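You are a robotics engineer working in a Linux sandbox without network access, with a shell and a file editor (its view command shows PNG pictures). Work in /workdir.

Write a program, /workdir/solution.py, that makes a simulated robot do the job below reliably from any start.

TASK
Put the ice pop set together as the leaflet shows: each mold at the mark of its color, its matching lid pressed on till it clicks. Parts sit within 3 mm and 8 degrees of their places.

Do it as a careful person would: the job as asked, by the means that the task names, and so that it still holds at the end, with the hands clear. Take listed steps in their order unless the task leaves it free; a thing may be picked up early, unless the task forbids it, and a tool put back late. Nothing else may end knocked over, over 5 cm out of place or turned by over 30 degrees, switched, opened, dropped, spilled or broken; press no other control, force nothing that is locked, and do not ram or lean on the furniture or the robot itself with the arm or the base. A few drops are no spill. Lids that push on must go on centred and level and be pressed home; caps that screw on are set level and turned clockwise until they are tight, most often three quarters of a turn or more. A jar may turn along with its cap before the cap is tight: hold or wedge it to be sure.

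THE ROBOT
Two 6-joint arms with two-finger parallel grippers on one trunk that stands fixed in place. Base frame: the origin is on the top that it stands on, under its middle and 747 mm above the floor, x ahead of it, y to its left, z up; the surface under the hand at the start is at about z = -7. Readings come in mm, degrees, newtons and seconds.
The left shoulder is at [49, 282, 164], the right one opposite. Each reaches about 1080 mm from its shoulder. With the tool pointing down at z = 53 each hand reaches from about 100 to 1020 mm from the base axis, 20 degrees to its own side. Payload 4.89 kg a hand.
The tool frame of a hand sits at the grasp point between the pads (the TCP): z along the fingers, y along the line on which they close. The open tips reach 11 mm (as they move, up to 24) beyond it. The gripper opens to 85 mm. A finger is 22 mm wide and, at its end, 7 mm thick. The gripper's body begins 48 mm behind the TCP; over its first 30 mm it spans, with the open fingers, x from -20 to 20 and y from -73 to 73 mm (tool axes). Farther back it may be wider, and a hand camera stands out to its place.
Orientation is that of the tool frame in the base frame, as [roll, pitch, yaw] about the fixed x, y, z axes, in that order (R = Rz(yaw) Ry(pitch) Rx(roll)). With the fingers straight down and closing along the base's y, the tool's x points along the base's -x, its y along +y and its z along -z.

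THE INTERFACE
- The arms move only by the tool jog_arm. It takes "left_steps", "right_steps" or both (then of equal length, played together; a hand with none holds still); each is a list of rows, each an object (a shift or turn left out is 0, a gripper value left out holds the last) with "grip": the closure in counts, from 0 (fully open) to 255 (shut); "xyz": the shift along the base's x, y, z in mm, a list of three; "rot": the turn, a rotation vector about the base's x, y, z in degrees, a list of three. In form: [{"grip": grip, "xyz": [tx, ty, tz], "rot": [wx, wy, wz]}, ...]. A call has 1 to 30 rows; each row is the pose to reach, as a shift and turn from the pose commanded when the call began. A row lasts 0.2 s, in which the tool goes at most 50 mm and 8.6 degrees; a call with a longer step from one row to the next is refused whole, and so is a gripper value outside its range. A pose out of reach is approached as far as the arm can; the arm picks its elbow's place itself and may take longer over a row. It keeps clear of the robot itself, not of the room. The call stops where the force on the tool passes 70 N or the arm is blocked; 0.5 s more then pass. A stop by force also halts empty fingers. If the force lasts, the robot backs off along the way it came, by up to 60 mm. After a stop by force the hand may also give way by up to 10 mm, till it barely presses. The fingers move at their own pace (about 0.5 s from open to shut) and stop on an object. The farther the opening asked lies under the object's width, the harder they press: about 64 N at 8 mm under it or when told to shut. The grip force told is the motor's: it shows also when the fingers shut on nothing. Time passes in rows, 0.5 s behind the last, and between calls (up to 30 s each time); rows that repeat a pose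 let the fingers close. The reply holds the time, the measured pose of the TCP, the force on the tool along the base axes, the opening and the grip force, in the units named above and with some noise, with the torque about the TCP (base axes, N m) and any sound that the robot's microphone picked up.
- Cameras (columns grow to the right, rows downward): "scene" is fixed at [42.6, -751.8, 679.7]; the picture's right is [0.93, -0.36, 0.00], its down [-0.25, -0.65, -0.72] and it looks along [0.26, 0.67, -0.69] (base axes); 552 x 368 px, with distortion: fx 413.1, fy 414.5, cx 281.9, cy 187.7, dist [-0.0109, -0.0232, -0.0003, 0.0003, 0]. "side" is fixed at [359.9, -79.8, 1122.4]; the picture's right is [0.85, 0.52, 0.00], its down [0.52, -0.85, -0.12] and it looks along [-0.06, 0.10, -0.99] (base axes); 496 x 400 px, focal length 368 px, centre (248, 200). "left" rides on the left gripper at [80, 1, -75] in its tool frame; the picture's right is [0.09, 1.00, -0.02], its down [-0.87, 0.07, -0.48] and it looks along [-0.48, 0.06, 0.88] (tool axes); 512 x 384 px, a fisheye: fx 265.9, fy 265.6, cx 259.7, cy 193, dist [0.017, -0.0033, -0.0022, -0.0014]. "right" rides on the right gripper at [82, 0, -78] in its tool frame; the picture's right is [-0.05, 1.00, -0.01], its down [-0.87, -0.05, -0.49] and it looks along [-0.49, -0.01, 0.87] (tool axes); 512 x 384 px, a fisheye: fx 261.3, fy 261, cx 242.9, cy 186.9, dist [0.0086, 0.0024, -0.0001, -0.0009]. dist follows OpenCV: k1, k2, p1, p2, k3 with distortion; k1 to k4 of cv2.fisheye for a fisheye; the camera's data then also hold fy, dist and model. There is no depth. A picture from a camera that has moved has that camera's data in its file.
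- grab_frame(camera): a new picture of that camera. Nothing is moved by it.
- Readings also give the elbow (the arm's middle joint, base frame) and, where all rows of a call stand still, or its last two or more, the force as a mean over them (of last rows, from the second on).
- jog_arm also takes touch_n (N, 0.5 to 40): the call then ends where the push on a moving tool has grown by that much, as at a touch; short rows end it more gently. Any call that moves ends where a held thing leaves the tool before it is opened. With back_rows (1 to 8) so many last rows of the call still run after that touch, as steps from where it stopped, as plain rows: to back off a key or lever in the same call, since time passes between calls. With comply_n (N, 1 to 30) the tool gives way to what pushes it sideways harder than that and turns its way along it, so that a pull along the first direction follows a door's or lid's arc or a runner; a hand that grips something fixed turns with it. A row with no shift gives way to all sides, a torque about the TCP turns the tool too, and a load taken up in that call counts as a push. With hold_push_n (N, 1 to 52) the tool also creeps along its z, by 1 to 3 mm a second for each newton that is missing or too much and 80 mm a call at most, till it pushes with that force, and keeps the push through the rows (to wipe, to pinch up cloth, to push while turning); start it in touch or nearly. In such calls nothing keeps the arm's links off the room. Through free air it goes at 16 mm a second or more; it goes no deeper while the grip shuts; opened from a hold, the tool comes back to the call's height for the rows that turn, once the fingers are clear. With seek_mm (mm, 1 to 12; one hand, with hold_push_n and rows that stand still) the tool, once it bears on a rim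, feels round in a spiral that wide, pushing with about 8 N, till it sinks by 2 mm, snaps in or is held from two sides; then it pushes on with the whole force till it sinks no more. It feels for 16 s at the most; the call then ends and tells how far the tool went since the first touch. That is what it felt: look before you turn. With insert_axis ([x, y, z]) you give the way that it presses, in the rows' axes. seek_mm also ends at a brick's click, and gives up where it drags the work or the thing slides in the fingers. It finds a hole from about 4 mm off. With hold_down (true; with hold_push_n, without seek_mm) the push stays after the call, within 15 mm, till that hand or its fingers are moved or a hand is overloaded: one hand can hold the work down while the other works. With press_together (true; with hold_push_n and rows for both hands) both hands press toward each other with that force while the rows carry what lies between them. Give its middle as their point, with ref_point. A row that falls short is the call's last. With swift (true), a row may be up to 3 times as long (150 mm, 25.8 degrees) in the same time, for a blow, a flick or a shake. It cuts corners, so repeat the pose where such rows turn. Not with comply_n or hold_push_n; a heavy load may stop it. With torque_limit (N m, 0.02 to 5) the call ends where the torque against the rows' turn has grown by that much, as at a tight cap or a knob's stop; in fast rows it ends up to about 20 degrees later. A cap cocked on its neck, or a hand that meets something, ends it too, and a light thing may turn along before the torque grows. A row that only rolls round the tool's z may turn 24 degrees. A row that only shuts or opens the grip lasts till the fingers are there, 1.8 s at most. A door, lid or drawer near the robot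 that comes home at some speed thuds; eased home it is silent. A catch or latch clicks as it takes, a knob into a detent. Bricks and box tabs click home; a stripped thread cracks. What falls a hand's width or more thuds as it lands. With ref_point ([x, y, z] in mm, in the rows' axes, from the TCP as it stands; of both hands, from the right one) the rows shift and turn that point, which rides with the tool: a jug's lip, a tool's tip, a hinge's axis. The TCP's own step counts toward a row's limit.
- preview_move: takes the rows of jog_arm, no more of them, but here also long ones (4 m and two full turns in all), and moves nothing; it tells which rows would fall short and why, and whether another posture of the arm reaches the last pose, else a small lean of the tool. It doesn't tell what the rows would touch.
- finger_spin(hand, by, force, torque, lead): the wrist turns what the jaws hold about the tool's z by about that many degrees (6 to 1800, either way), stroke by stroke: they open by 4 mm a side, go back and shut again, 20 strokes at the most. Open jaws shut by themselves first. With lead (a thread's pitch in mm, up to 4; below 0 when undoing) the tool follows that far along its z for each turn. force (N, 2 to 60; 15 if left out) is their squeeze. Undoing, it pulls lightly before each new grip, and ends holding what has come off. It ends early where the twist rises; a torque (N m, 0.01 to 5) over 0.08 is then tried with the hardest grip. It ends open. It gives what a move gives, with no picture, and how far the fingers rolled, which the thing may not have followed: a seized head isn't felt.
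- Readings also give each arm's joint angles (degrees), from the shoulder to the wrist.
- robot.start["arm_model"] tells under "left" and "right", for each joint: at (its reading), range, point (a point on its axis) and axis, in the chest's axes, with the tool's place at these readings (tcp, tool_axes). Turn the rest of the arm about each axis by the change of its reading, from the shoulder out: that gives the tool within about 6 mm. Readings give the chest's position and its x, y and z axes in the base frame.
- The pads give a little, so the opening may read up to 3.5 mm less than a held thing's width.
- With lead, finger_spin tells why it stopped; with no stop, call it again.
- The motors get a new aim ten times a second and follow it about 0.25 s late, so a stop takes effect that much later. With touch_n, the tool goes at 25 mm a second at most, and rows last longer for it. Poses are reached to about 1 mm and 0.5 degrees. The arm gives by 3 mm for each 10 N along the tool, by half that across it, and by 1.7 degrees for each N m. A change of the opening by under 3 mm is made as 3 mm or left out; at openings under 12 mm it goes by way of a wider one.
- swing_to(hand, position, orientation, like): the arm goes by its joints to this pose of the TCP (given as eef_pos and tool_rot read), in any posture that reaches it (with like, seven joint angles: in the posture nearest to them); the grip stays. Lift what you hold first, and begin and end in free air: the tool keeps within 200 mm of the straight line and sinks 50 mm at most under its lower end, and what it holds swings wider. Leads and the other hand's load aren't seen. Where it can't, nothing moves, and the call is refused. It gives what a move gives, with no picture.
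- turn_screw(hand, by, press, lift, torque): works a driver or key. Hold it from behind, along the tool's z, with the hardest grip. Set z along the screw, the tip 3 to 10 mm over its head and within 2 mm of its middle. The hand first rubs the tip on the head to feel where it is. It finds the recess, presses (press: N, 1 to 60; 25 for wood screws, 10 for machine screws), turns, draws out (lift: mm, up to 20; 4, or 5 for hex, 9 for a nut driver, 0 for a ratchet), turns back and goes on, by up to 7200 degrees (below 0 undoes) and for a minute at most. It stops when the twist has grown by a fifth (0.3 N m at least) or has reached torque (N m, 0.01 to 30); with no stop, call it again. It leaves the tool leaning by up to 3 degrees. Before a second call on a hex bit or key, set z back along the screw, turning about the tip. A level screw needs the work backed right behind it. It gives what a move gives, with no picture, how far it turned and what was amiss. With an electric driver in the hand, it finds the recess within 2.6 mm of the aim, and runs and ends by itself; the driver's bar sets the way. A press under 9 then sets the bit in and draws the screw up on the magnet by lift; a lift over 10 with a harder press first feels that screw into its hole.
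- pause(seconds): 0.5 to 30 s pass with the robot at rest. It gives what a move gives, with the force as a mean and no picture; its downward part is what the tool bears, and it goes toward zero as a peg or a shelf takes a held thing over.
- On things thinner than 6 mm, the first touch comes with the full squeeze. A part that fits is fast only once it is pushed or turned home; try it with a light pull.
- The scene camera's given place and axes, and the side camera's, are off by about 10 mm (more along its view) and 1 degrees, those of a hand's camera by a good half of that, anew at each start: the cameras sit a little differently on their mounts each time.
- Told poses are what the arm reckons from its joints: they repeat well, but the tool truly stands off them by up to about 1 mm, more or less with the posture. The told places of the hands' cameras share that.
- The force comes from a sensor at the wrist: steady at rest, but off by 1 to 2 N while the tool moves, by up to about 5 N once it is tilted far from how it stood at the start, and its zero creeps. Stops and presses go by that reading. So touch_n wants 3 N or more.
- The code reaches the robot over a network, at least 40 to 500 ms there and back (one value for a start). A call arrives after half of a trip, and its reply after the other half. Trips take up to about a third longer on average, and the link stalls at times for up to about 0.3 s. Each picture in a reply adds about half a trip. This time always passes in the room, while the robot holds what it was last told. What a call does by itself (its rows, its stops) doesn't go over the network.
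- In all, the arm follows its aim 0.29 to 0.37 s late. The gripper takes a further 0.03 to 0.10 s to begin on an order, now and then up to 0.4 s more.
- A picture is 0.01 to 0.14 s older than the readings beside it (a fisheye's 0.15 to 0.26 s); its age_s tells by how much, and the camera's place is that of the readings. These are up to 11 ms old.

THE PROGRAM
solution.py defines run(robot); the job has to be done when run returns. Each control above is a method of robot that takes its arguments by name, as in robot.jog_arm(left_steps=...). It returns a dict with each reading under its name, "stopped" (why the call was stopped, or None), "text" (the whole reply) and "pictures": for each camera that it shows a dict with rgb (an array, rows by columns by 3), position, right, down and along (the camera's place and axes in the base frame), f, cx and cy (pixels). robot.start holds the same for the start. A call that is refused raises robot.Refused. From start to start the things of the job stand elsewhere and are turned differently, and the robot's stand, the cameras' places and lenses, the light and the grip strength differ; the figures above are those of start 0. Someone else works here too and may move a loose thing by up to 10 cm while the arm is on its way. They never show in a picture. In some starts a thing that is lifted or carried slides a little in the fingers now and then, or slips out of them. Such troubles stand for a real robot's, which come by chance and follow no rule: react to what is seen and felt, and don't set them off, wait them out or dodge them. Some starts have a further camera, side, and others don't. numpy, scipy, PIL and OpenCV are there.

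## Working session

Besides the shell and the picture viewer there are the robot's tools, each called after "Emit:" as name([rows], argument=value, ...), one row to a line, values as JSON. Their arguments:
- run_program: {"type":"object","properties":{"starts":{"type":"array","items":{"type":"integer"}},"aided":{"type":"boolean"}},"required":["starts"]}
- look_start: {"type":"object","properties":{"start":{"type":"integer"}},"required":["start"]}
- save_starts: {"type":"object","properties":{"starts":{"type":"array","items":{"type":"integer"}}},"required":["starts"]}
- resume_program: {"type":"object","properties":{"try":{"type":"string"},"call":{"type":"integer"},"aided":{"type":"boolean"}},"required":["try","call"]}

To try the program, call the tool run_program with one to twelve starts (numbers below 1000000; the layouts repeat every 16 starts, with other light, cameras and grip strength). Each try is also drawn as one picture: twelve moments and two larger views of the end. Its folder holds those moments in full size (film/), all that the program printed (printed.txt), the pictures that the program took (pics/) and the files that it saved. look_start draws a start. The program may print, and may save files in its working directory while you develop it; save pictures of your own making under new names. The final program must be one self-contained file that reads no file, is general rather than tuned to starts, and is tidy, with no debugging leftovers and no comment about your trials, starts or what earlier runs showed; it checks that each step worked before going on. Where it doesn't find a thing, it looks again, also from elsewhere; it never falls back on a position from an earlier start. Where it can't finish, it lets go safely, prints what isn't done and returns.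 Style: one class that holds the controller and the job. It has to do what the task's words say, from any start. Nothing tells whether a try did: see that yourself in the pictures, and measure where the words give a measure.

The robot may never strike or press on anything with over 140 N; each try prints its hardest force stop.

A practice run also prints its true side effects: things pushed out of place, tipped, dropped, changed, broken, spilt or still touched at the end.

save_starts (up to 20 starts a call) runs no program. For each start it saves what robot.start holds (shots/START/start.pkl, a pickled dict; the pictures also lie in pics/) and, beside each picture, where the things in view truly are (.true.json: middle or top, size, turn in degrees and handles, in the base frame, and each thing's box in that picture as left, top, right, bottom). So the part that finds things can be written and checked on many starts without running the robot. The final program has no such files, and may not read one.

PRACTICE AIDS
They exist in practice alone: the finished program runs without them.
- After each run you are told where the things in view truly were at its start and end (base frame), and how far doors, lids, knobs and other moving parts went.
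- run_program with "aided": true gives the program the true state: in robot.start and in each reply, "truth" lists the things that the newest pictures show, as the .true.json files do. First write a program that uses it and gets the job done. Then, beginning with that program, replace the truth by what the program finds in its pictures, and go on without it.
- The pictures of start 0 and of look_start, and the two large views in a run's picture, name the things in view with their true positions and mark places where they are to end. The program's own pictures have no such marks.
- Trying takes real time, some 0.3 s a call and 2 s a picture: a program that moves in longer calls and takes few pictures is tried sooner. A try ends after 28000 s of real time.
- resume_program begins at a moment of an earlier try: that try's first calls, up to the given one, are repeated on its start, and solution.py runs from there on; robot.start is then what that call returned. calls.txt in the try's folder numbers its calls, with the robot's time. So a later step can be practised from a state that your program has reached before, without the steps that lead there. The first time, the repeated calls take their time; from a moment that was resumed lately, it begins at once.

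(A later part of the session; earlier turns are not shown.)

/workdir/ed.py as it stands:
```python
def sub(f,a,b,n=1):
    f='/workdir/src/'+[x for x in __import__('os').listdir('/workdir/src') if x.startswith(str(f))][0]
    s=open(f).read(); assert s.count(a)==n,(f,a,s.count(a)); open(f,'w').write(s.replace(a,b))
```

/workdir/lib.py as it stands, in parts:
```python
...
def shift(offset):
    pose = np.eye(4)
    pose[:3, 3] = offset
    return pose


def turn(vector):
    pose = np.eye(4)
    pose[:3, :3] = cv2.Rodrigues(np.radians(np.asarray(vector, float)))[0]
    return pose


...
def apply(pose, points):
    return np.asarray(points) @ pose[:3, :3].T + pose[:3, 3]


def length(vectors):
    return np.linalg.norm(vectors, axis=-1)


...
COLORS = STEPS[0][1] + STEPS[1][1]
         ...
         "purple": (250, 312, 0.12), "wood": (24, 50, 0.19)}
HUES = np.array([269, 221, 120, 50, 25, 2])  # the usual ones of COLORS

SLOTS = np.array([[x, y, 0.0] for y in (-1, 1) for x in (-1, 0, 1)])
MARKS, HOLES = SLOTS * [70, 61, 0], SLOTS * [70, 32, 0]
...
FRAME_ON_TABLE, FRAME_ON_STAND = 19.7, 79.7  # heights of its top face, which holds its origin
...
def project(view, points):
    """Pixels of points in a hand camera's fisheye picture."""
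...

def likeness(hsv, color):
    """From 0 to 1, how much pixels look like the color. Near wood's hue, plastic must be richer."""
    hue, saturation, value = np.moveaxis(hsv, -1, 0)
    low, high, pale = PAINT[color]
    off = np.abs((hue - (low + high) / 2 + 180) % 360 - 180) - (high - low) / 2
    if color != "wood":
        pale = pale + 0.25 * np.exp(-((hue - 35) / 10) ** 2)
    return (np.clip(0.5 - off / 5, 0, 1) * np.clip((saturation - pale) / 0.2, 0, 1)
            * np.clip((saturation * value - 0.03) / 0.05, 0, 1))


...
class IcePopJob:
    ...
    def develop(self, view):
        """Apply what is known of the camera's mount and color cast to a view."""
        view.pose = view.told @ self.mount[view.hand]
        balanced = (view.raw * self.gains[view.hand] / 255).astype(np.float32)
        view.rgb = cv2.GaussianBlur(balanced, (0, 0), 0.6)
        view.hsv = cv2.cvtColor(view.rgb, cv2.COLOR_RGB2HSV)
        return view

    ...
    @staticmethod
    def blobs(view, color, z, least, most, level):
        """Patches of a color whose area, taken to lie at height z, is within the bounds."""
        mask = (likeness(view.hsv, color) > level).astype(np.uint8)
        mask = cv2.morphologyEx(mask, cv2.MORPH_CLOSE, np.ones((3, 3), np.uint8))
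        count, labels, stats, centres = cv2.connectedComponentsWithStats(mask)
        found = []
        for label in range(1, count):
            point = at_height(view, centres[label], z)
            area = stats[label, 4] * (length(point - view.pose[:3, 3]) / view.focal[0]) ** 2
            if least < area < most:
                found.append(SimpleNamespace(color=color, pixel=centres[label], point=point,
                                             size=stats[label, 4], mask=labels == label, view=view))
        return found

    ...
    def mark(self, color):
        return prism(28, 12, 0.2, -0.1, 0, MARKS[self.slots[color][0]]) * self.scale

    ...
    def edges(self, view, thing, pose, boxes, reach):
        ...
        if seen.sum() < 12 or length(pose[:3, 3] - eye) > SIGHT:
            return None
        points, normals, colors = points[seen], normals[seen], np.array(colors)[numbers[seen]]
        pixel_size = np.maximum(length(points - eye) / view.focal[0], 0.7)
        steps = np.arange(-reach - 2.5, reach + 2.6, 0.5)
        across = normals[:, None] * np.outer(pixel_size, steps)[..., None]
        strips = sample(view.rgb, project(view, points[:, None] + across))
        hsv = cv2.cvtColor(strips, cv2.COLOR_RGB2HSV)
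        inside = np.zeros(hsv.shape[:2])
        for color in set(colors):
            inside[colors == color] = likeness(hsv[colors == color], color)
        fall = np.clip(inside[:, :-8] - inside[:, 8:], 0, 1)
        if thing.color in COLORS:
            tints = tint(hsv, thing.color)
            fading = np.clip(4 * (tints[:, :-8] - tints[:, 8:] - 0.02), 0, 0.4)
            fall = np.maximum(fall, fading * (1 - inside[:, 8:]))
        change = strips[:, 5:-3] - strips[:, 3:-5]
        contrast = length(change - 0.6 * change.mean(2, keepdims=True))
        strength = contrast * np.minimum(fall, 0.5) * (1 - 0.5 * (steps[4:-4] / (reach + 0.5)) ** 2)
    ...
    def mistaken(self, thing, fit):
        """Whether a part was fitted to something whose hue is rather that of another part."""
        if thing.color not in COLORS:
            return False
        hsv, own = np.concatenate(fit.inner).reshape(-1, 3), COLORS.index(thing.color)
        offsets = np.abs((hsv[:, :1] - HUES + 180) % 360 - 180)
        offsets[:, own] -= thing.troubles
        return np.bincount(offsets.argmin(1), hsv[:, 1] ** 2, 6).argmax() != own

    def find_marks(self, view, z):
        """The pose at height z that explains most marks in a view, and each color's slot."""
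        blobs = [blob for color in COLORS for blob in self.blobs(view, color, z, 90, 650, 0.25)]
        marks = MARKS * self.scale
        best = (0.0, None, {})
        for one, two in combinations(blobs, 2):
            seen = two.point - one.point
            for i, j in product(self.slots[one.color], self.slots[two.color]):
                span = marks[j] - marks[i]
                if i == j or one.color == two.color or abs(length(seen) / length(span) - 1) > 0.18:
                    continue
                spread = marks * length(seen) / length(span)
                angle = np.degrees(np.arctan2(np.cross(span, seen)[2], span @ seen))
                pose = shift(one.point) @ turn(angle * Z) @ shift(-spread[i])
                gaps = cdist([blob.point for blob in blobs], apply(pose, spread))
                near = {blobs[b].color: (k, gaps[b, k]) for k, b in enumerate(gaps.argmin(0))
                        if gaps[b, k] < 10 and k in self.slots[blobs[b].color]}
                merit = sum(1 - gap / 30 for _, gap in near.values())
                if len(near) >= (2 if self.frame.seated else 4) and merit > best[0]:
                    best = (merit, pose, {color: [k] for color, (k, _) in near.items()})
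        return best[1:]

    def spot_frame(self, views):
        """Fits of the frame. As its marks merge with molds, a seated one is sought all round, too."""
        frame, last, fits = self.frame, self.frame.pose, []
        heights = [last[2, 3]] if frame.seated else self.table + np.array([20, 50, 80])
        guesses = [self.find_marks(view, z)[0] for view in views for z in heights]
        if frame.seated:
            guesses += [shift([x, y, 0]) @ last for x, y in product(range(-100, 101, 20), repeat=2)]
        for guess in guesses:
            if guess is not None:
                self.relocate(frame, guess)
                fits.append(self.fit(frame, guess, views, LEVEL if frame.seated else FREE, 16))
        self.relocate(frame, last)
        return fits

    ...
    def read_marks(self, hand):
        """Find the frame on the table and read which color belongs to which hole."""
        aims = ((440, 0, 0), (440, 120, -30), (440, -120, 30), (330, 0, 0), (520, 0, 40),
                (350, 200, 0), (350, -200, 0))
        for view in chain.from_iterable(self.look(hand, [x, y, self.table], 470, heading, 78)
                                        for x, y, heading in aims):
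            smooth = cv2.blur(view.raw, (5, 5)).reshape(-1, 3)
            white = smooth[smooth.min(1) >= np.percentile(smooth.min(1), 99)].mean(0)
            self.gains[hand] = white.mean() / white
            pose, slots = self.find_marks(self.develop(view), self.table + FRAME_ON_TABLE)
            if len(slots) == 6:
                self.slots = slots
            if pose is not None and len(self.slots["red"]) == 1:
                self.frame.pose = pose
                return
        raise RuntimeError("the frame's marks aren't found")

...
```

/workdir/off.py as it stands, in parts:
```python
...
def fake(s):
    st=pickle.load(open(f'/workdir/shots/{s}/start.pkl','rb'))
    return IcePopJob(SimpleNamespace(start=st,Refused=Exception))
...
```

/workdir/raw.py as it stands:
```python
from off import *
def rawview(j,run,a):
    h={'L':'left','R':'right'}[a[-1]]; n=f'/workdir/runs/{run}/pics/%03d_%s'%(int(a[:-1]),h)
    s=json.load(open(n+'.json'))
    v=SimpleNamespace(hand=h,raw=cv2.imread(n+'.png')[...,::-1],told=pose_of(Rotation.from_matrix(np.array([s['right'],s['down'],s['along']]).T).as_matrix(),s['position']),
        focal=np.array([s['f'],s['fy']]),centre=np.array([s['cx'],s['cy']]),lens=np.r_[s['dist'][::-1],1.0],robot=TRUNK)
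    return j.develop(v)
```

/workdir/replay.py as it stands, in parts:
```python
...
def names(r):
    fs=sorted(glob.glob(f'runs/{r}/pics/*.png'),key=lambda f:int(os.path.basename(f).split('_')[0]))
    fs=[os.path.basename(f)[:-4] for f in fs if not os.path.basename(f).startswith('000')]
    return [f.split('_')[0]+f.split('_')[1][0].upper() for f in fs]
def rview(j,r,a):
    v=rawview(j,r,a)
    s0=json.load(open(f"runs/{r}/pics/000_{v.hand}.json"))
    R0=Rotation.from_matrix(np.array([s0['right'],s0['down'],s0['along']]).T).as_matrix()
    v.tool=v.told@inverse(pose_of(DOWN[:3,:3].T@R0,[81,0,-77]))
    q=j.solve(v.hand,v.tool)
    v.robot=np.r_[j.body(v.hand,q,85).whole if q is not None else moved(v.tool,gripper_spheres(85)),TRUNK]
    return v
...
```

Emit:
run_program(starts=[8000,8001,8002,8003,8004,8005,8006,8007,8008,8009,8010,8011])

```text
start 8000: the program ran to its end; ended at 1902 s after 917 calls; force stops 0; side effects: none; picture: runs/042_start8000/film.png
truly, at the start (base frame, mm): ice pop stand middle [286.0, -5.0, 29.0], turned -71.0 degrees; mold frame middle [456.0, 69.0, 13.0], turned -64.0 degrees; ice pop mold middle [218.0, 254.0, 8.0], turned -89.0 degrees; ice pop mold middle [156.0, 163.0, 8.0], turned -113.0 degrees; ice pop mold middle [185.0, 371.0, 8.0], turned -84.0 degrees; ice pop mold middle [316.0, 443.0, 8.0], turned -63.0 degrees; ice pop mold middle [346.0, 216.0, 8.0], turned -77.0 degrees; ice pop mold middle [341.0, 310.0, 8.0], turned -90.0 degrees; stick lid middle [433.0, -420.0, 12.0], turned 136.0 degrees; stick lid middle [511.0, -243.0, 12.0], turned 16.0 degrees; stick lid middle [310.0, -232.0, 51.0], turned 101.0 degrees; stick lid middle [217.0, -437.0, 12.0], turned 147.0 degrees;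 stick lid middle [612.0, -296.0, 12.0], turned -55.0 degrees; stick lid middle [249.0, -243.0, 51.0], turned 101.0 degrees; ice pop set leaflet middle [673.0, 63.0, 124.0], turned -78.0 degrees; drying block middle [318.0, -275.0, 22.0], turned -79.0 degrees
truly, at the end (base frame, mm): ice pop stand middle [286.0, -3.0, 29.0], turned -71.0 degrees; mold frame middle [286.0, -3.0, 73.0], turned -71.0 degrees; ice pop mold middle [233.0, 54.0, 48.0], turned 109.0 degrees; ice pop mold middle [256.0, -13.0, 48.0], turned 109.0 degrees; ice pop mold middle [279.0, -80.0, 48.0], turned 110.0 degrees; ice pop mold middle [293.0, 74.0, 48.0], turned 110.0 degrees; ice pop mold middle [316.0, 7.0, 48.0], turned 109.0 degrees; ice pop mold middle [340.0, -59.0, 48.0], turned 109.0 degrees; stick lid middle [233.0, 54.0, 85.0], turned 109.0 degrees; stick lid middle [256.0, -13.0, 85.0], turned -70.0 degrees; stick lid middle [279.0, -80.0, 85.0], turned -71.0 degrees; stick lid middle [293.0, 74.0, 85.0], turned 109.0 degrees; stick lid middle [316.0, 7.0, 85.0], turned -71.0 degrees; stick lid middle [340.0, -59.0, 85.0], turned -70.0 degrees
The set is put together.

start 8001: the program ran to its end; ended at 1446 s after 826 calls; force stops 0; side effects: none; picture: runs/042_start8001/film.png
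truly, at the start (base frame, mm): ice pop stand middle [230.0, -51.0, 29.0], turned 154.0 degrees; mold frame middle [491.0, -16.0, 14.0], turned -79.0 degrees; ice pop mold middle [405.0, 271.0, 9.0], turned -95.0 degrees; ice pop mold middle [191.0, 183.0, 9.0], turned 107.0 degrees; ice pop mold middle [164.0, 306.0, 9.0], turned -71.0 degrees; ice pop mold middle [415.0, 163.0, 9.0], turned 104.0 degrees; ice pop mold middle [304.0, 151.0, 9.0], turned 76.0 degrees; ice pop mold middle [354.0, 435.0, 9.0], turned 84.0 degrees; stick lid middle [463.0, -494.0, 13.0], turned -1.0 degrees; stick lid middle [456.0, -235.0, 51.0], turned -77.0 degrees; stick lid middle [234.0, -252.0, 13.0], turned 170.0 degrees; stick lid middle [336.0, -426.0, 13.0], turned -83.0 degrees; stick lid middle [522.0, -297.0, 13.0], turned -16.0 degrees; stick lid middle [396.0, -243.0, 51.0], turned 98.0 degrees; drying block middle [402.0, -285.0, 23.0], turned -82.0 degrees; ice pop set leaflet middle [706.0, -73.0, 129.0], turned -91.0 degrees
truly, at the end (base frame, mm): ice pop stand middle [230.0, -51.0, 29.0], turned 154.0 degrees; mold frame middle [231.0, -51.0, 72.0], turned 154.0 degrees; ice pop mold middle [305.0, -53.0, 48.0], turned 153.0 degrees; ice pop mold middle [245.0, -22.0, 48.0], turned -26.0 degrees; ice pop mold middle [184.0, 8.0, 48.0], turned 154.0 degrees; ice pop mold middle [278.0, -109.0, 48.0], turned -27.0 degrees; ice pop mold middle [217.0, -78.0, 48.0], turned -26.0 degrees; ice pop mold middle [157.0, -48.0, 48.0], turned -27.0 degrees; stick lid middle [305.0, -53.0, 83.0], turned -27.0 degrees; stick lid middle [245.0, -22.0, 83.0], turned 153.0 degrees; stick lid middle [184.0, 8.0, 83.0], turned -27.0 degrees; stick lid middle [278.0, -109.0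, 83.0], turned -27.0 degrees; stick lid middle [217.0, -78.0, 83.0], turned 154.0 degrees; stick lid middle [157.0, -48.0, 83.0], turned 154.0 degrees
The set is put together.

start 8002: the program ran to its end; ended at 1917 s after 902 calls; force stops 0; side effects: none; picture: runs/042_start8002/film.png
truly, at the start (base frame, mm): ice pop stand middle [205.0, 33.0, 32.0], turned -3.0 degrees; mold frame middle [448.0, -75.0, 16.0], turned -77.0 degrees; ice pop mold middle [272.0, 322.0, 11.0], turned -133.0 degrees; ice pop mold middle [447.0, 137.0, 11.0], turned -88.0 degrees; ice pop mold middle [334.0, 425.0, 11.0], turned -90.0 degrees; ice pop mold middle [543.0, 395.0, 11.0], turned -74.0 degrees; ice pop mold middle [216.0, 236.0, 11.0], turned -115.0 degrees; ice pop mold middle [417.0, 296.0, 11.0], turned -79.0 degrees; stick lid middle [323.0, -410.0, 15.0], turned 67.0 degrees; stick lid middle [508.0, -205.0, 24.0], turned -116.0 degrees; stick lid middle [227.0, -168.0, 15.0], turned -45.0 degrees; stick lid middle [37.0, -164.0, 15.0], turned 133.0 degrees; stick lid middle [384.0, -458.0, 15.0], turned 53.0 degrees; stick lid middle [295.0, -237.0, 54.0], turned 88.0 degrees; ice pop set leaflet middle [667.0, -95.0, 131.0], turned -97.0 degrees; drying block middle [294.0, -282.0, 25.0], turned -92.0 degrees
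truly, at the end (base frame, mm): ice pop stand middle [207.0, 33.0, 32.0], turned -2.0 degrees; mold frame middle [207.0, 33.0, 77.0], turned -2.0 degrees; ice pop mold middle [134.0, 4.0, 51.0], turned -2.0 degrees; ice pop mold middle [206.0, 1.0, 51.0], turned -3.0 degrees; ice pop mold middle [277.0, -3.0, 51.0], turned -3.0 degrees; ice pop mold middle [138.0, 69.0, 51.0], turned 177.0 degrees; ice pop mold middle [208.0, 65.0, 51.0], turned 178.0 degrees; ice pop mold middle [279.0, 62.0, 51.0], turned -3.0 degrees; stick lid middle [134.0, 4.0, 88.0], turned 177.0 degrees; stick lid middle [206.0, 1.0, 88.0], turned 178.0 degrees; stick lid middle [277.0, -3.0, 88.0], turned 178.0 degrees; stick lid middle [138.0, 69.0, 88.0], turned -3.0 degrees; stick lid middle [208.0, 65.0, 88.0], turned 178.0 degrees; stick lid middle [279.0, 62.0, 88.0], turned 178.0 degrees
The set is put together.

start 8003: the program ran to its end; ended at 1656 s after 871 calls; force stops 0; side effects: none; picture: runs/042_start8003/film.png
truly, at the start (base frame, mm): ice pop stand middle [253.0, -18.0, 31.0], turned -176.0 degrees; mold frame middle [486.0, -1.0, 16.0], turned -110.0 degrees; ice pop mold middle [473.0, 391.0, 11.0], turned -131.0 degrees; ice pop mold middle [352.0, 412.0, 11.0], turned -113.0 degrees; ice pop mold middle [487.0, 292.0, 11.0], turned -85.0 degrees; ice pop mold middle [342.0, 233.0, 11.0], turned -80.0 degrees; ice pop mold middle [495.0, 197.0, 11.0], turned -88.0 degrees; ice pop mold middle [316.0, 325.0, 11.0], turned -84.0 degrees; stick lid middle [347.0, -435.0, 15.0], turned -101.0 degrees; stick lid middle [576.0, -309.0, 15.0], turned 127.0 degrees; stick lid middle [222.0, -188.0, 15.0], turned -89.0 degrees; stick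 lid middle [126.0, -178.0, 15.0], turned 123.0 degrees; stick lid middle [381.0, -353.0, 51.0], turned 95.0 degrees; stick lid middle [431.0, -196.0, 15.0], turned 92.0 degrees; ice pop set leaflet middle [699.0, -39.0, 121.0], turned -101.0 degrees; drying block middle [320.0, -317.0, 24.0], turned -85.0 degrees
truly, at the end (base frame, mm): ice pop stand middle [252.0, -19.0, 31.0], turned -178.0 degrees; mold frame middle [253.0, -18.0, 72.0], turned -178.0 degrees; ice pop mold middle [317.0, 13.0, 48.0], turned 2.0 degrees; ice pop mold middle [253.0, 12.0, 48.0], turned 2.0 degrees; ice pop mold middle [187.0, 10.0, 48.0], turned -178.0 degrees; ice pop mold middle [318.0, -46.0, 48.0], turned 2.0 degrees; ice pop mold middle [254.0, -48.0, 48.0], turned 2.0 degrees; ice pop mold middle [189.0, -50.0, 48.0], turned -178.0 degrees; stick lid middle [317.0, 13.0, 83.0], turned 1.0 degrees; stick lid middle [253.0, 12.0, 83.0], turned 1.0 degrees; stick lid middle [187.0, 10.0, 83.0], turned 2.0 degrees; stick lid middle [318.0, -46.0, 83.0], turned 2.0 degrees; stick lid middle [254.0, -48.0, 83.0], turned 3.0 degrees; stick lid middle [189.0, -50.0, 83.0], turned 2.0 degrees
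The set is put together.

start 8004: the program ran to its end; ended at 1555 s after 862 calls; force stops 0; side effects: none; picture: runs/042_start8004/film.png
truly, at the start (base frame, mm): ice pop stand middle [235.0, 27.0, 31.0], turned 86.0 degrees; mold frame middle [453.0, 14.0, 15.0], turned -96.0 degrees; ice pop mold middle [528.0, 213.0, 10.0], turned -77.0 degrees; ice pop mold middle [366.0, 246.0, 10.0], turned 107.0 degrees; ice pop mold middle [339.0, 478.0, 10.0], turned -84.0 degrees; ice pop mold middle [431.0, 356.0, 10.0], turned -59.0 degrees; ice pop mold middle [257.0, 224.0, 10.0], turned 89.0 degrees; ice pop mold middle [256.0, 352.0, 10.0], turned -83.0 degrees; stick lid middle [253.0, -376.0, 14.0], turned -75.0 degrees; stick lid middle [483.0, -265.0, 14.0], turned -69.0 degrees; stick lid middle [173.0, -154.0, 14.0], turned 160.0 degrees; stick lid middle [73.0, -250.0, 14.0], turned 89.0 degrees; stick lid middle [406.0, -324.0, 14.0], turned -55.0 degrees; stick lid middle [306.0, -173.0, 52.0], turned 72.0 degrees; ice pop set leaflet middle [666.0, -6.0, 122.0], turned -100.0 degrees; drying block middle [293.0, -214.0, 24.0], turned -108.0 degrees
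truly, at the end (base frame, mm): ice pop stand middle [235.0, 28.0, 31.0], turned 86.0 degrees; mold frame middle [235.0, 29.0, 74.0], turned 86.0 degrees; ice pop mold middle [262.0, -41.0, 49.0], turned 87.0 degrees; ice pop mold middle [266.0, 27.0, 49.0], turned 86.0 degrees; ice pop mold middle [271.0, 95.0, 49.0], turned 86.0 degrees; ice pop mold middle [199.0, -37.0, 49.0], turned 86.0 degrees; ice pop mold middle [204.0, 31.0, 49.0], turned 87.0 degrees; ice pop mold middle [209.0, 100.0, 49.0], turned 86.0 degrees; stick lid middle [262.0, -41.0, 85.0], turned 86.0 degrees; stick lid middle [266.0, 27.0, 85.0], turned -93.0 degrees; stick lid middle [271.0, 95.0, 85.0], turned -94.0 degrees; stick lid middle [199.0, -37.0, 85.0], turned -94.0 degrees; stick lid middle [204.0, 31.0, 85.0], turned -93.0 degrees; stick lid middle [209.0, 100.0, 85.0], turned 87.0 degrees
The set is put together.

start 8005: the program ran to its end; ended at 1855 s after 909 calls; force stops 0; side effects: none; picture: runs/042_start8005/film.png
truly, at the start (base frame, mm): ice pop stand middle [310.0, 87.0, 37.0], turned -92.0 degrees; mold frame middle [483.0, 72.0, 21.0], turned -94.0 degrees; ice pop mold middle [359.0, 349.0, 16.0], turned -95.0 degrees; ice pop mold middle [285.0, 274.0, 16.0], turned -84.0 degrees; ice pop mold middle [468.0, 489.0, 16.0], turned -63.0 degrees; ice pop mold middle [321.0, 452.0, 16.0], turned -67.0 degrees; ice pop mold middle [486.0, 248.0, 16.0], turned -92.0 degrees; ice pop mold middle [478.0, 376.0, 16.0], turned -56.0 degrees; stick lid middle [392.0, -347.0, 60.0], turned 96.0 degrees; stick lid middle [444.0, -135.0, 20.0], turned 130.0 degrees; stick lid middle [167.0, -131.0, 20.0], turned 17.0 degrees; stick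 lid middle [197.0, -322.0, 20.0], turned 30.0 degrees; stick lid middle [456.0, -339.0, 60.0], turned 96.0 degrees; stick lid middle [268.0, -118.0, 20.0], turned -102.0 degrees; ice pop set leaflet middle [707.0, 44.0, 141.0], turned -92.0 degrees; drying block middle [387.0, -301.0, 30.0], turned -84.0 degrees
truly, at the end (base frame, mm): ice pop stand middle [310.0, 87.0, 37.0], turned -92.0 degrees; mold frame middle [311.0, 88.0, 83.0], turned 88.0 degrees; ice pop mold middle [341.0, 13.0, 57.0], turned 89.0 degrees; ice pop mold middle [344.0, 87.0, 57.0], turned 88.0 degrees; ice pop mold middle [345.0, 161.0, 57.0], turned 88.0 degrees; ice pop mold middle [275.0, 15.0, 57.0], turned 88.0 degrees; ice pop mold middle [277.0, 89.0, 57.0], turned 89.0 degrees; ice pop mold middle [279.0, 161.0, 57.0], turned 88.0 degrees; stick lid middle [341.0, 13.0, 95.0], turned 88.0 degrees; stick lid middle [344.0, 87.0, 95.0], turned -92.0 degrees; stick lid middle [345.0, 161.0, 95.0], turned -91.0 degrees; stick lid middle [275.0, 15.0, 95.0], turned -92.0 degrees; stick lid middle [277.0, 89.0, 95.0], turned 89.0 degrees; stick lid middle [279.0, 161.0, 95.0], turned -92.0 degrees; drying block middle [387.0, -301.0, 30.0], turned -84.0 degrees
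green mold: the green mold has slipped from the right hand
green mold: no hand can get at the green mold
The set is put together.

start 8006: the program ran to its end; ended at 1699 s after 917 calls; force stops 0; side effects: none; picture: runs/042_start8006/film.png
truly, at the start (base frame, mm): ice pop stand middle [231.0, 14.0, 35.0], turned 162.0 degrees; mold frame middle [462.0, 32.0, 20.0], turned -91.0 degrees; ice pop mold middle [393.0, 286.0, 15.0], turned -83.0 degrees; ice pop mold middle [218.0, 215.0, 15.0], turned -101.0 degrees; ice pop mold middle [342.0, 210.0, 15.0], turned 88.0 degrees; ice pop mold middle [293.0, 423.0, 15.0], turned -84.0 degrees; ice pop mold middle [460.0, 392.0, 15.0], turned 81.0 degrees; ice pop mold middle [214.0, 326.0, 15.0], turned -82.0 degrees; stick lid middle [232.0, -349.0, 57.0], turned 94.0 degrees; stick lid middle [452.0, -233.0, 18.0], turned 143.0 degrees; stick lid middle [272.0, -175.0, 18.0], turned 18.0 degrees; stick lid middle [171.0, -344.0, 57.0], turned -101.0 degrees; stick lid middle [432.0, -364.0, 18.0], turned -25.0 degrees; stick lid middle [239.0, -261.0, 57.0], turned -87.0 degrees; ice pop set leaflet middle [687.0, 3.0, 141.0], turned -90.0 degrees
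truly, at the end (base frame, mm): ice pop stand middle [231.0, 14.0, 35.0], turned 160.0 degrees; mold frame middle [231.0, 13.0, 79.0], turned 160.0 degrees; ice pop mold middle [308.0, 18.0, 54.0], turned 160.0 degrees; ice pop mold middle [241.0, 43.0, 54.0], turned -20.0 degrees; ice pop mold middle [177.0, 67.0, 54.0], turned -20.0 degrees; ice pop mold middle [284.0, -40.0, 54.0], turned 160.0 degrees; ice pop mold middle [219.0, -16.0, 54.0], turned -20.0 degrees; ice pop mold middle [155.0, 8.0, 54.0], turned 160.0 degrees; stick lid middle [308.0, 18.0, 90.0], turned -19.0 degrees; stick lid middle [241.0, 43.0, 90.0], turned -20.0 degrees; stick lid middle [177.0, 67.0, 90.0], turned -20.0 degrees; stick lid middle [284.0, -40.0, 90.0], turned 159.0 degrees; stick lid middle [219.0, -16.0, 90.0], turned -21.0 degrees; stick lid middle [155.0, 8.0, 90.0], turned 159.0 degrees
green mold: the green mold isn't seen in the left hand
green mold: the green mold isn't seen in the left hand
green mold: the green mold isn't seen in the left hand
The set is put together.

start 8007: the program ran to its end; ended at 1708 s after 836 calls; force stops 0; side effects: none; picture: runs/042_start8007/film.png
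truly, at the start (base frame, mm): ice pop stand middle [231.0, -71.0, 24.0], turned -3.0 degrees; mold frame middle [438.0, -52.0, 9.0], turned 88.0 degrees; ice pop mold middle [430.0, 232.0, 4.0], turned -82.0 degrees; ice pop mold middle [479.0, 125.0, 4.0], turned -120.0 degrees; ice pop mold middle [272.0, 392.0, 4.0], turned -110.0 degrees; ice pop mold middle [254.0, 150.0, 4.0], turned 55.0 degrees; ice pop mold middle [180.0, 271.0, 4.0], turned 82.0 degrees; ice pop mold middle [397.0, 375.0, 4.0], turned -118.0 degrees; stick lid middle [306.0, -392.0, 44.0], turned -90.0 degrees; stick lid middle [514.0, -239.0, 8.0], turned 147.0 degrees; stick lid middle [248.0, -382.0, 44.0], turned 80.0 degrees; stick lid middle [262.0, -301.0, 44.0], turned 74.0 degrees; stick lid middle [498.0, -368.0, 8.0], turned -120.0 degrees; stick lid middle [355.0, -227.0, 8.0], turned -102.0 degrees; ice pop set leaflet middle [687.0, -35.0, 120.0], turned -92.0 degrees; drying block middle [313.0, -351.0, 17.0], turned -100.0 degrees
truly, at the end (base frame, mm): ice pop stand middle [231.0, -71.0, 24.0], turned -4.0 degrees; mold frame middle [231.0, -70.0, 65.0], turned -4.0 degrees; ice pop mold middle [163.0, -96.0, 41.0], turned -3.0 degrees; ice pop mold middle [229.0, -99.0, 41.0], turned -3.0 degrees; ice pop mold middle [294.0, -104.0, 41.0], turned -4.0 degrees; ice pop mold middle [166.0, -36.0, 41.0], turned -4.0 degrees; ice pop mold middle [233.0, -41.0, 41.0], turned 177.0 degrees; ice pop mold middle [299.0, -45.0, 41.0], turned -3.0 degrees; stick lid middle [163.0, -96.0, 76.0], turned 177.0 degrees; stick lid middle [229.0, -99.0, 76.0], turned -3.0 degrees; stick lid middle [294.0, -104.0, 76.0], turned 177.0 degrees; stick lid middle [166.0, -36.0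, 76.0], turned 177.0 degrees; stick lid middle [233.0, -41.0, 76.0], turned -3.0 degrees; stick lid middle [299.0, -45.0, 76.0], turned -3.0 degrees
The set is put together.

start 8008: the program ran to its end; ended at 1480 s after 838 calls; force stops 0; side effects: none; picture: runs/042_start8008/film.png
truly, at the start (base frame, mm): ice pop stand middle [289.0, 29.0, 25.0], turned -12.0 degrees; mold frame middle [514.0, -13.0, 10.0], turned -89.0 degrees; ice pop mold middle [250.0, 427.0, 5.0], turned -114.0 degrees; ice pop mold middle [264.0, 218.0, 5.0], turned -82.0 degrees; ice pop mold middle [521.0, 149.0, 5.0], turned -85.0 degrees; ice pop mold middle [499.0, 428.0, 5.0], turned -81.0 degrees; ice pop mold middle [568.0, 245.0, 5.0], turned -108.0 degrees; ice pop mold middle [380.0, 254.0, 5.0], turned -91.0 degrees; stick lid middle [475.0, -420.0, 9.0], turned -144.0 degrees; stick lid middle [457.0, -204.0, 45.0], turned 53.0 degrees; stick lid middle [79.0, -132.0, 9.0], turned -71.0 degrees; stick lid middle [190.0, -375.0, 9.0], turned -158.0 degrees; stick lid middle [506.0, -235.0, 45.0], turned 58.0 degrees; stick lid middle [463.0, -305.0, 45.0], turned -122.0 degrees; ice pop set leaflet middle [703.0, -27.0, 131.0], turned -92.0 degrees; drying block middle [435.0, -239.0, 18.0], turned -122.0 degrees
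truly, at the end (base frame, mm): ice pop stand middle [289.0, 29.0, 25.0], turned -12.0 degrees; mold frame middle [289.0, 29.0, 66.0], turned 168.0 degrees; ice pop mold middle [359.0, 46.0, 42.0], turned -12.0 degrees; ice pop mold middle [295.0, 59.0, 42.0], turned -12.0 degrees; ice pop mold middle [231.0, 72.0, 42.0], turned -12.0 degrees; ice pop mold middle [347.0, -13.0, 42.0], turned -12.0 degrees; ice pop mold middle [283.0, 1.0, 42.0], turned -12.0 degrees; ice pop mold middle [219.0, 14.0, 42.0], turned -12.0 degrees; stick lid middle [359.0, 46.0, 77.0], turned 168.0 degrees; stick lid middle [295.0, 59.0, 77.0], turned -11.0 degrees; stick lid middle [231.0, 72.0, 77.0], turned -12.0 degrees; stick lid middle [347.0, -13.0, 77.0], turned 169.0 degrees; stick lid middle [283.0, 1.0, 77.0], turned -12.0 degrees; stick lid middle [219.0, 14.0, 77.0], turned 169.0 degrees
white frame: the white frame has slipped from the right hand
The set is put together.

start 8009: the program ran to its end; ended at 1773 s after 924 calls; force stops 0; side effects: none; picture: runs/042_start8009/film.png
truly, at the start (base frame, mm): ice pop stand middle [218.0, 31.0, 34.0], turned 77.0 degrees; mold frame middle [415.0, -19.0, 17.0], turned 75.0 degrees; ice pop mold middle [424.0, 352.0, 12.0], turned -87.0 degrees; ice pop mold middle [203.0, 288.0, 12.0], turned -140.0 degrees; ice pop mold middle [226.0, 512.0, 12.0], turned -87.0 degrees; ice pop mold middle [423.0, 459.0, 12.0], turned -111.0 degrees; ice pop mold middle [484.0, 182.0, 12.0], turned -83.0 degrees; ice pop mold middle [216.0, 394.0, 12.0], turned -85.0 degrees; stick lid middle [172.0, -283.0, 57.0], turned -103.0 degrees; stick lid middle [377.0, -188.0, 16.0], turned 57.0 degrees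; stick lid middle [68.0, -225.0, 16.0], turned 10.0 degrees; stick lid middle [258.0, -205.0, 57.0], turned 84.0 degrees; stick lid middle [411.0, -374.0, 16.0], turned 154.0 degrees; stick lid middle [237.0, -298.0, 57.0], turned 77.0 degrees; ice pop set leaflet middle [639.0, -32.0, 136.0], turned -103.0 degrees; drying block middle [247.0, -251.0, 27.0], turned -103.0 degrees
truly, at the end (base frame, mm): ice pop stand middle [223.0, 31.0, 34.0], turned 77.0 degrees; mold frame middle [223.0, 32.0, 81.0], turned 77.0 degrees; ice pop mold middle [238.0, -50.0, 54.0], turned 77.0 degrees; ice pop mold middle [256.0, 24.0, 54.0], turned 77.0 degrees; ice pop mold middle [273.0, 97.0, 54.0], turned 76.0 degrees; ice pop mold middle [171.0, -34.0, 54.0], turned 76.0 degrees; ice pop mold middle [188.0, 40.0, 54.0], turned 76.0 degrees; ice pop mold middle [207.0, 112.0, 54.0], turned 76.0 degrees; stick lid middle [238.0, -50.0, 94.0], turned -104.0 degrees; stick lid middle [256.0, 24.0, 94.0], turned 77.0 degrees; stick lid middle [273.0, 97.0, 94.0], turned 76.0 degrees; stick lid middle [171.0, -34.0, 94.0], turned 76.0 degrees; stick lid middle [188.0, 40.0, 94.0], turned -104.0 degrees; stick lid middle [207.0, 112.0, 94.0], turned -102.0 degrees
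green lid: the green lid hasn't gone in
The set is put together.

start 8010: the program ran to its end; ended at 1953 s after 903 calls; force stops 0; side effects: none; picture: runs/042_start8010/film.png
truly, at the start (base frame, mm): ice pop stand middle [269.0, -60.0, 24.0], turned -102.0 degrees; mold frame middle [492.0, -84.0, 9.0], turned -100.0 degrees; ice pop mold middle [418.0, 242.0, 5.0], turned -102.0 degrees; ice pop mold middle [451.0, 350.0, 5.0], turned -101.0 degrees; ice pop mold middle [325.0, 365.0, 5.0], turned -59.0 degrees; ice pop mold middle [457.0, 161.0, 5.0], turned 91.0 degrees; ice pop mold middle [172.0, 195.0, 5.0], turned 70.0 degrees; ice pop mold middle [280.0, 204.0, 5.0], turned -85.0 degrees; stick lid middle [391.0, -508.0, 8.0], turned 44.0 degrees; stick lid middle [430.0, -277.0, 8.0], turned -5.0 degrees; stick lid middle [214.0, -229.0, 8.0], turned 71.0 degrees; stick lid middle [306.0, -326.0, 44.0], turned 83.0 degrees; stick lid middle [583.0, -338.0, 8.0], turned 136.0 degrees; stick lid middle [254.0, -413.0, 44.0], turned -73.0 degrees; ice pop set leaflet middle [689.0, -54.0, 123.0], turned -96.0 degrees; drying block middle [309.0, -368.0, 18.0], turned -86.0 degrees
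truly, at the end (base frame, mm): ice pop stand middle [282.0, -66.0, 24.0], turned -102.0 degrees; mold frame middle [282.0, -67.0, 65.0], turned -102.0 degrees; ice pop mold middle [266.0, 4.0, 42.0], turned 78.0 degrees; ice pop mold middle [254.0, -62.0, 42.0], turned 78.0 degrees; ice pop mold middle [240.0, -124.0, 42.0], turned 78.0 degrees; ice pop mold middle [325.0, -10.0, 42.0], turned 78.0 degrees; ice pop mold middle [311.0, -73.0, 42.0], turned 78.0 degrees; ice pop mold middle [297.0, -137.0, 42.0], turned 78.0 degrees; stick lid middle [266.0, 4.0, 76.0], turned -102.0 degrees; stick lid middle [254.0, -62.0, 76.0], turned -102.0 degrees; stick lid middle [240.0, -124.0, 76.0], turned -103.0 degrees; stick lid middle [325.0, -10.0, 76.0], turned -102.0 degrees; stick lid middle [311.0, -73.0, 76.0], turned -102.0 degrees; stick lid middle [297.0, -137.0, 76.0], turned -102.0 degrees
yellow lid: the yellow lid hasn't gone in
yellow lid: the white frame wasn't where it had been
The set is put together.

start 8011: the program ran to its end; ended at 132 s after 86 calls; force stops 0; side effects: none; picture: runs/042_start8011/film.png
truly, at the start (base frame, mm): ice pop stand middle [204.0, -20.0, 32.0], turned -134.0 degrees; mold frame middle [458.0, -41.0, 17.0], turned -90.0 degrees; ice pop mold middle [201.0, 195.0, 12.0], turned -136.0 degrees; ice pop mold middle [417.0, 299.0, 12.0], turned -57.0 degrees; ice pop mold middle [326.0, 463.0, 12.0], turned -126.0 degrees; ice pop mold middle [448.0, 453.0, 12.0], turned -94.0 degrees; ice pop mold middle [333.0, 183.0, 12.0], turned -67.0 degrees; ice pop mold middle [287.0, 331.0, 12.0], turned -122.0 degrees; stick lid middle [334.0, -425.0, 16.0], turned -67.0 degrees; stick lid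 middle [339.0, -232.0, 53.0], turned -101.0 degrees; stick lid middle [161.0, -212.0, 16.0], turned 169.0 degrees; stick lid middle [224.0, -404.0, 16.0], turned -172.0 degrees; stick lid middle [504.0, -298.0, 16.0], turned 141.0 degrees; stick lid middle [399.0, -243.0, 53.0], turned 78.0 degrees; ice pop set leaflet middle [688.0, -10.0, 122.0], turned -99.0 degrees; drying block middle [331.0, -274.0, 26.0], turned -101.0 degrees
truly, at the end (base frame, mm): ice pop stand middle [204.0, -20.0, 32.0], turned -134.0 degrees; mold frame middle [458.0, -41.0, 17.0], turned -90.0 degrees; ice pop mold middle [201.0, 195.0, 12.0], turned -136.0 degrees; ice pop mold middle [417.0, 299.0, 12.0], turned -57.0 degrees; ice pop mold middle [326.0, 463.0, 12.0], turned -126.0 degrees; ice pop mold middle [448.0, 453.0, 12.0], turned -94.0 degrees; ice pop mold middle [333.0, 183.0, 12.0], turned -67.0 degrees; ice pop mold middle [287.0, 331.0, 12.0], turned -122.0 degrees; stick lid middle [334.0, -425.0, 16.0], turned -67.0 degrees; stick lid middle [339.0, -232.0, 53.0], turned -101.0 degrees; stick lid middle [161.0, -212.0, 16.0], turned 169.0 degrees; stick lid middle [224.0, -404.0, 16.0], turned -172.0 degrees; stick lid middle [504.0, -298.0, 16.0], turned 141.0 degrees; stick lid middle [399.0, -243.0, 53.0], turned 78.0 degrees; drying block middle [331.0, -274.0, 26.0], turned -101.0 degrees
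Looking again: the frame's marks aren't found
Looking again: the frame's marks aren't found
Giving up: the frame's marks aren't found
Not in place: white frame, purple mold, blue mold, green mold, yellow mold, orange mold, red mold, purple lid, blue lid, green lid, yellow lid, orange lid, red lid
```

```bash
cat /tmp/seat.txt /tmp/conf.txt; grep -v leaning /tmp/insp_v6d.txt
```

```text
2453 [('014_start20', 211, 'purple mold', np.True_), ('014_start20', 272, 'purple mold', np.True_), ('014_start20', 390, 'purple mold', np.True_), ('014_start20', 451, 'purple mold', np.True_), ('015_start27', 566, 'red mold', np.True_), ('015_start27', 792, 'red mold', np.True_), ('017_start32', 819, 'orange mold', np.True_), ('019_start39', 571, 'purple mold', np.True_), ('019_start44', 1559, 'red mold', np.True_), ('020_start45', 388, 'purple mold', np.True_), ('020_start45', 511, 'orange mold', np.True_)]
none 145
('blue lid', 'purple') 28 outline fits 28 pass gate 0 with troubles 0
('blue mold', 'purple') 35 outline fits 1 pass gate 0 with troubles 0
('orange lid', 'red') 28 outline fits 27 pass gate 0 with troubles 0
('orange lid', 'yellow') 28 outline fits 27 pass gate 0 with troubles 0
('orange mold', 'red') 31 outline fits 0 pass gate 0 with troubles 0
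('orange mold', 'yellow') 31 outline fits 1 pass gate 0 with troubles 0
('purple lid', 'blue') 40 outline fits 40 pass gate 0 with troubles 0
('purple mold', 'blue') 29 outline fits 2 pass gate 0 with troubles 0
('red lid', 'orange') 22 outline fits 20 pass gate 0 with troubles 0
('red mold', 'orange') 31 outline fits 1 pass gate 0 with troubles 0
('yellow lid', 'orange') 27 outline fits 26 pass gate 0 with troubles 0
('yellow mold', 'orange') 40 outline fits 5 pass gate 0 with troubles 0
mold 253 found 240 score 0.932 p5 0.81 bad 10 very 0 median [0.96 0.4 ]
lid 279 found 244 score 0.949 p5 0.84 bad 3 very 2 median [0.85 0.3 ]
019_start58 610 red mold [ 0. nan nan] [0.65 2.05 6.9 ]
```

```bash
cd /workdir && cat > a.py <<'E'
from replay import *
r='042_start8011'; ns=names(r); print(ns)
j=fake(0); ims=[]
for a in ns[:7]:
    view=rview(j,r,a); hand=view.hand
    smooth = cv2.blur(view.raw, (5, 5)).reshape(-1, 3)
    white = smooth[smooth.min(1) >= np.percentile(smooth.min(1), 99)].mean(0)
    j.gains[hand] = white.mean() / white
    pose, slots = j.find_marks(j.develop(view), j.table + FRAME_ON_TABLE)
    print(a,white.round(),slots)
    if pose is not None:
        px=project(view,apply(pose,MARKS*0.97)); print('   ',[view.hsv[int(y+.5),int(x+.5)].round(2).tolist() for x,y in px])
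    ims.append(view.raw)
cv2.imwrite('v/a.png',np.hstack(ims[:3])[...,::-1])
E
python3 a.py
```

```text
['006L', '011L', '016L', '021L', '026L', '031L', '036L', '041L', '046L', '051L', '056L', '061L', '066L', '071L', '076L', '081L', '086L', '091L', '096L', '101L', '106L']
006L [255. 255. 254.] {'red': [0], 'yellow': [2], 'green': [3], 'blue': [4], 'purple': [5]}
    [[9.649999618530273, 0.699999988079071, 0.949999988079071], [39.9900016784668, 0.6000000238418579, 0.9800000190734863], [59.630001068115234, 0.49000000953674316, 0.9900000095367432], [122.25, 0.4099999964237213, 0.6700000166893005], [221.83999633789062, 0.5400000214576721, 0.75], [274.5899963378906, 0.41999998688697815, 0.6399999856948853]]
011L [255. 255. 254.] {'orange': [0], 'yellow': [1], 'green': [3], 'blue': [4], 'purple': [5]}
    [[10.170000076293945, 0.6700000166893005, 0.949999988079071], [46.599998474121094, 0.5400000214576721, 0.9800000190734863], [59.91999816894531, 0.05999999865889549, 0.3199999928474426], [121.87000274658203, 0.4300000071525574, 0.6899999976158142], [221.0, 0.6000000238418579, 0.7900000214576721], [275.8399963378906, 0.41999998688697815, 0.6499999761581421]]
016L [255. 255. 254.] {'red': [0], 'yellow': [2], 'green': [3], 'blue': [4], 'purple': [5]}
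    [[9.770000457763672, 0.6700000166893005, 0.9399999976158142], [45.709999084472656, 0.5400000214576721, 0.9800000190734863], [60.06999969482422, 0.41999998688697815, 1.0], [122.72000122070312, 0.44999998807907104, 0.6700000166893005], [221.5500030517578, 0.5799999833106995, 0.7599999904632568], [273.7900085449219, 0.41999998688697815, 0.6600000262260437]]
021L [255. 255. 254.] {'purple': [0], 'blue': [1], 'green': [2], 'yellow': [3], 'red': [5]}
    [[273.2099914550781, 0.3100000023841858, 0.6600000262260437], [221.89999389648438, 0.41999998688697815, 0.7200000286102295], [124.27999877929688, 0.3199999928474426, 0.6000000238418579], [59.540000915527344, 0.4399999976158142, 0.9900000095367432], [38.119998931884766, 0.5600000023841858, 0.9700000286102295], [8.65999984741211, 0.6700000166893005, 0.949999988079071]]
026L [255. 255. 254.] {'purple': [0], 'blue': [1], 'green': [2], 'yellow': [4], 'red': [5]}
    [[276.45001220703125, 0.47999998927116394, 0.6499999761581421], [221.22999572753906, 0.6200000047683716, 0.7699999809265137], [122.7699966430664, 0.46000000834465027, 0.6600000262260437], [60.150001525878906, 0.4000000059604645, 0.9900000095367432], [46.15999984741211, 0.5199999809265137, 0.9800000190734863], [10.09000015258789, 0.6800000071525574, 0.949999988079071]]
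031L [250. 251. 248.] {}
036L [255. 254. 253.] {'yellow': [2], 'green': [3], 'blue': [4], 'purple': [5]}
    [[39.349998474121094, 0.09000000357627869, 0.25], [39.90999984741211, 0.6000000238418579, 0.9800000190734863], [60.08000183105469, 0.4699999988079071, 0.9900000095367432], [121.69000244140625, 0.4399999976158142, 0.6299999952316284], [221.72000122070312, 0.6000000238418579, 0.699999988079071], [275.05999755859375, 0.46000000834465027, 0.6000000238418579]]
```

View /workdir/v/a.png

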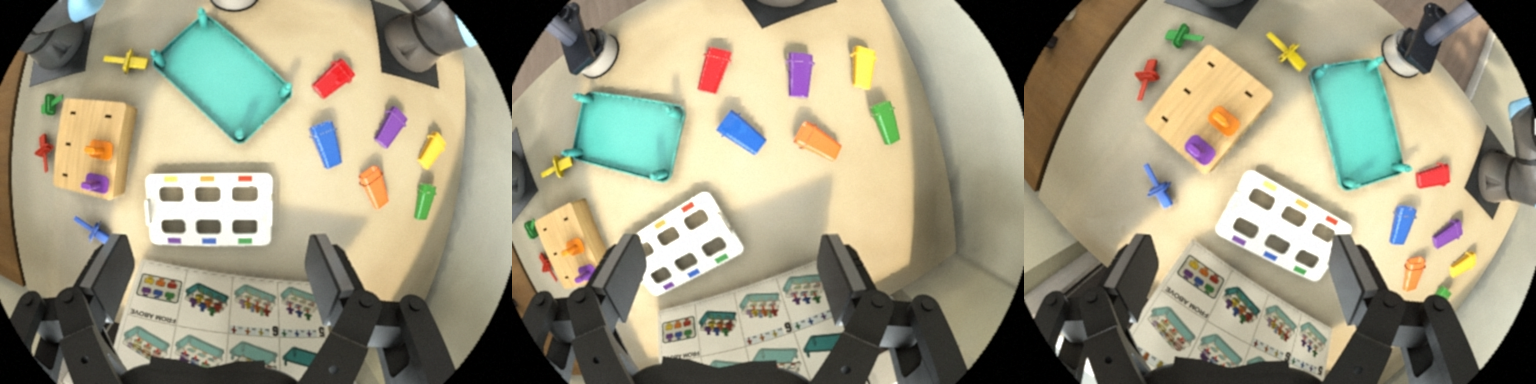

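```bash
cd /workdir && python3 - <<'E'
from ed import sub
sub(10,'''HUES = np.array([269, 221, 120, 50, 25, 2])  # the usual ones of COLORS
''','''HUES = np.array([269, 221, 120, 50, 25, 2])  # the usual ones of COLORS
GLARE = 12.0  # by so much a mark's hue may leave its range in bright light
''')
sub(10,'''def likeness(hsv, color):
''','''def hue_gap(one, other):
    return np.abs((one - other + 180) % 360 - 180)


def likeness(hsv, color, leeway=0):
''')
sub(10,'''    off = np.abs((hue - (low + high) / 2 + 180) % 360 - 180) - (high - low) / 2
''','''    off = hue_gap(hue, (low + high) / 2) - (high - low) / 2 - leeway
''')
sub(30,'''        offsets = np.abs((hsv[:, :1] - HUES + 180) % 360 - 180)
''','''        offsets = hue_gap(hsv[:, :1], HUES)
''')
sub(30,'''    def blobs(view, color, z, least, most, level):
''','''    def blobs(view, color, z, least, most, level, leeway=0):
''')
sub(30,'''(likeness(view.hsv, color) > level)''','''(likeness(view.hsv, color, leeway) > level)''')
sub(30,'''        inside = np.zeros(hsv.shape[:2])
''','''        inside, leeway = np.zeros(hsv.shape[:2]), GLARE if thing is self.frame else 0
''')
sub(30,'''likeness(hsv[colors == color], color)''','''likeness(hsv[colors == color], color, leeway)''')
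s=open('src/30_see.py').read()
a=s.index('    def find_marks'); b=s.index('    def spot_frame')
s=s[:a]+'''    def find_marks(self, view, z):
        """The pose at height z that explains most marks in a view, and their blobs slot by slot."""
        blobs = [blob for color, leeway in product(COLORS, (0, GLARE))
                 for blob in self.blobs(view, color, z, 90, 650, 0.25, leeway)]
        points = np.array([blob.point for blob in blobs])
        allowed = np.array([np.isin(range(6), self.slots[blob.color]) for blob in blobs])
        marks = MARKS * self.scale
        best = (0.0, None, [])
        for one, two in combinations(blobs, 2):
            seen = two.point - one.point
            for i, j in product(self.slots[one.color], self.slots[two.color]):
                span = marks[j] - marks[i]
                if i == j or one.color == two.color or abs(length(seen) / length(span) - 1) > 0.18:
                    continue
                spread = marks * length(seen) / length(span)
                angle = np.degrees(np.arctan2(np.cross(span, seen)[2], span @ seen))
                pose = shift(one.point) @ turn(angle * Z) @ shift(-spread[i])
                gaps = np.where(allowed, cdist(points, apply(pose, spread)), np.inf)
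                near = gaps.min(0) < 10
                merit = np.sum(1 - gaps.min(0)[near] / 30)
                if near.sum() >= (2 if self.frame.seated else 4) and merit > best[0]:
                    best = (merit, pose, [blobs[k] for k in gaps.argmin(0)[near]])
        return best[1:]

'''+s[b:]
open('src/30_see.py','w').write(s)
sub(40,'''        """Find the frame on the table and read which color belongs to which hole."""
''','''        """Find the frame on the table and read, by the order of their hues, which mark is which."""
''')
sub(40,'''            pose, slots = self.find_marks(self.develop(view), self.table + FRAME_ON_TABLE)
            if len(slots) == 6:
                self.slots = slots
''','''            pose, marks = self.find_marks(self.develop(view), self.table + FRAME_ON_TABLE)
            if len(marks) == 6:
                paints = np.array([[view.rgb[mark.mask].mean(0) for mark in marks]])
                hues = cv2.cvtColor(paints, cv2.COLOR_RGB2HSV)[0, :, 0]
                slots = np.argsort((320 - hues) % 360)
                if hue_gap(hues[slots], HUES).max() < 30:
                    self.slots = {color: [slot] for color, slot in zip(COLORS, slots)}
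''')
E
cp lib.py lib_v6.py; ./build.sh; grep -n "find_marks" *.py src/*.py | grep -v "^solution\|^lib"; cat raw.py | head -30; head -12 off.py
```

```text
a.py:9:    pose, slots = j.find_marks(j.develop(view), j.table + FRAME_ON_TABLE)
mk_wall2.py:14:            pose, slots = j.find_marks(j.develop(view), j.table + FRAME_ON_TABLE)
mk_wall2.py:19:            pose, _ = j.find_marks(view, j.frame.pose[2, 3])
replay.py:26:            pose, slots = j.find_marks(j.develop(view), j.table + FRAME_ON_TABLE)
replay.py:31:            pose, _ = j.find_marks(view, j.frame.pose[2, 3])
src/30_see.py:177:    def find_marks(self, view, z):
src/30_see.py:205:        guesses = [self.find_marks(view, z)[0] for view in views for z in heights]
src/40_know.py:12:            pose, marks = self.find_marks(self.develop(view), self.table + FRAME_ON_TABLE)
src/40_know.py:31:            pose, _ = self.find_marks(view, self.frame.pose[2, 3])
src/40_know.py:216:            poses = [self.find_marks(view, self.table + 50)[0] for view in views]
from off import *
def rawview(j,run,a):
    h={'L':'left','R':'right'}[a[-1]]; n=f'/workdir/runs/{run}/pics/%03d_%s'%(int(a[:-1]),h)
    s=json.load(open(n+'.json'))
    v=SimpleNamespace(hand=h,raw=cv2.imread(n+'.png')[...,::-1],told=pose_of(Rotation.from_matrix(np.array([s['right'],s['down'],s['along']]).T).as_matrix(),s['position']),
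        focal=np.array([s['f'],s['fy']]),centre=np.array([s['cx'],s['cy']]),lens=np.r_[s['dist'][::-1],1.0],robot=TRUNK)
    return j.develop(v)
from lib import *
import glob,json,truth
def fake(s):
    st=pickle.load(open(f'/workdir/shots/{s}/start.pkl','rb'))
    return IcePopJob(SimpleNamespace(start=st,Refused=Exception))
def load(run):
    s=int(run.split('start')[1]); j=fake(0)
    d=pickle.load(open(f'/workdir/runs/{run}/survey.pkl','rb'))
    vars(j).update(d['state']); true_poses.scale=j.scale
    return j,[j.develop(SimpleNamespace(**v)) for v in d['views']],s
RUNS=['006_start%d'%k for k in (0,1,18,3,4,5,8,12)]+['008_start%d'%k for k in (7,9,13,14)]
WALLS={0:(12,612),1:(1.5,564),2:(-11,614),3:(-8,590),4:(-9.5,686),5:(-1,654),7:(-1.5,570),8:(-.5,604),9:(-12,648),12:(3,714),13:(-2,560),14:(-4.5,556)}
```

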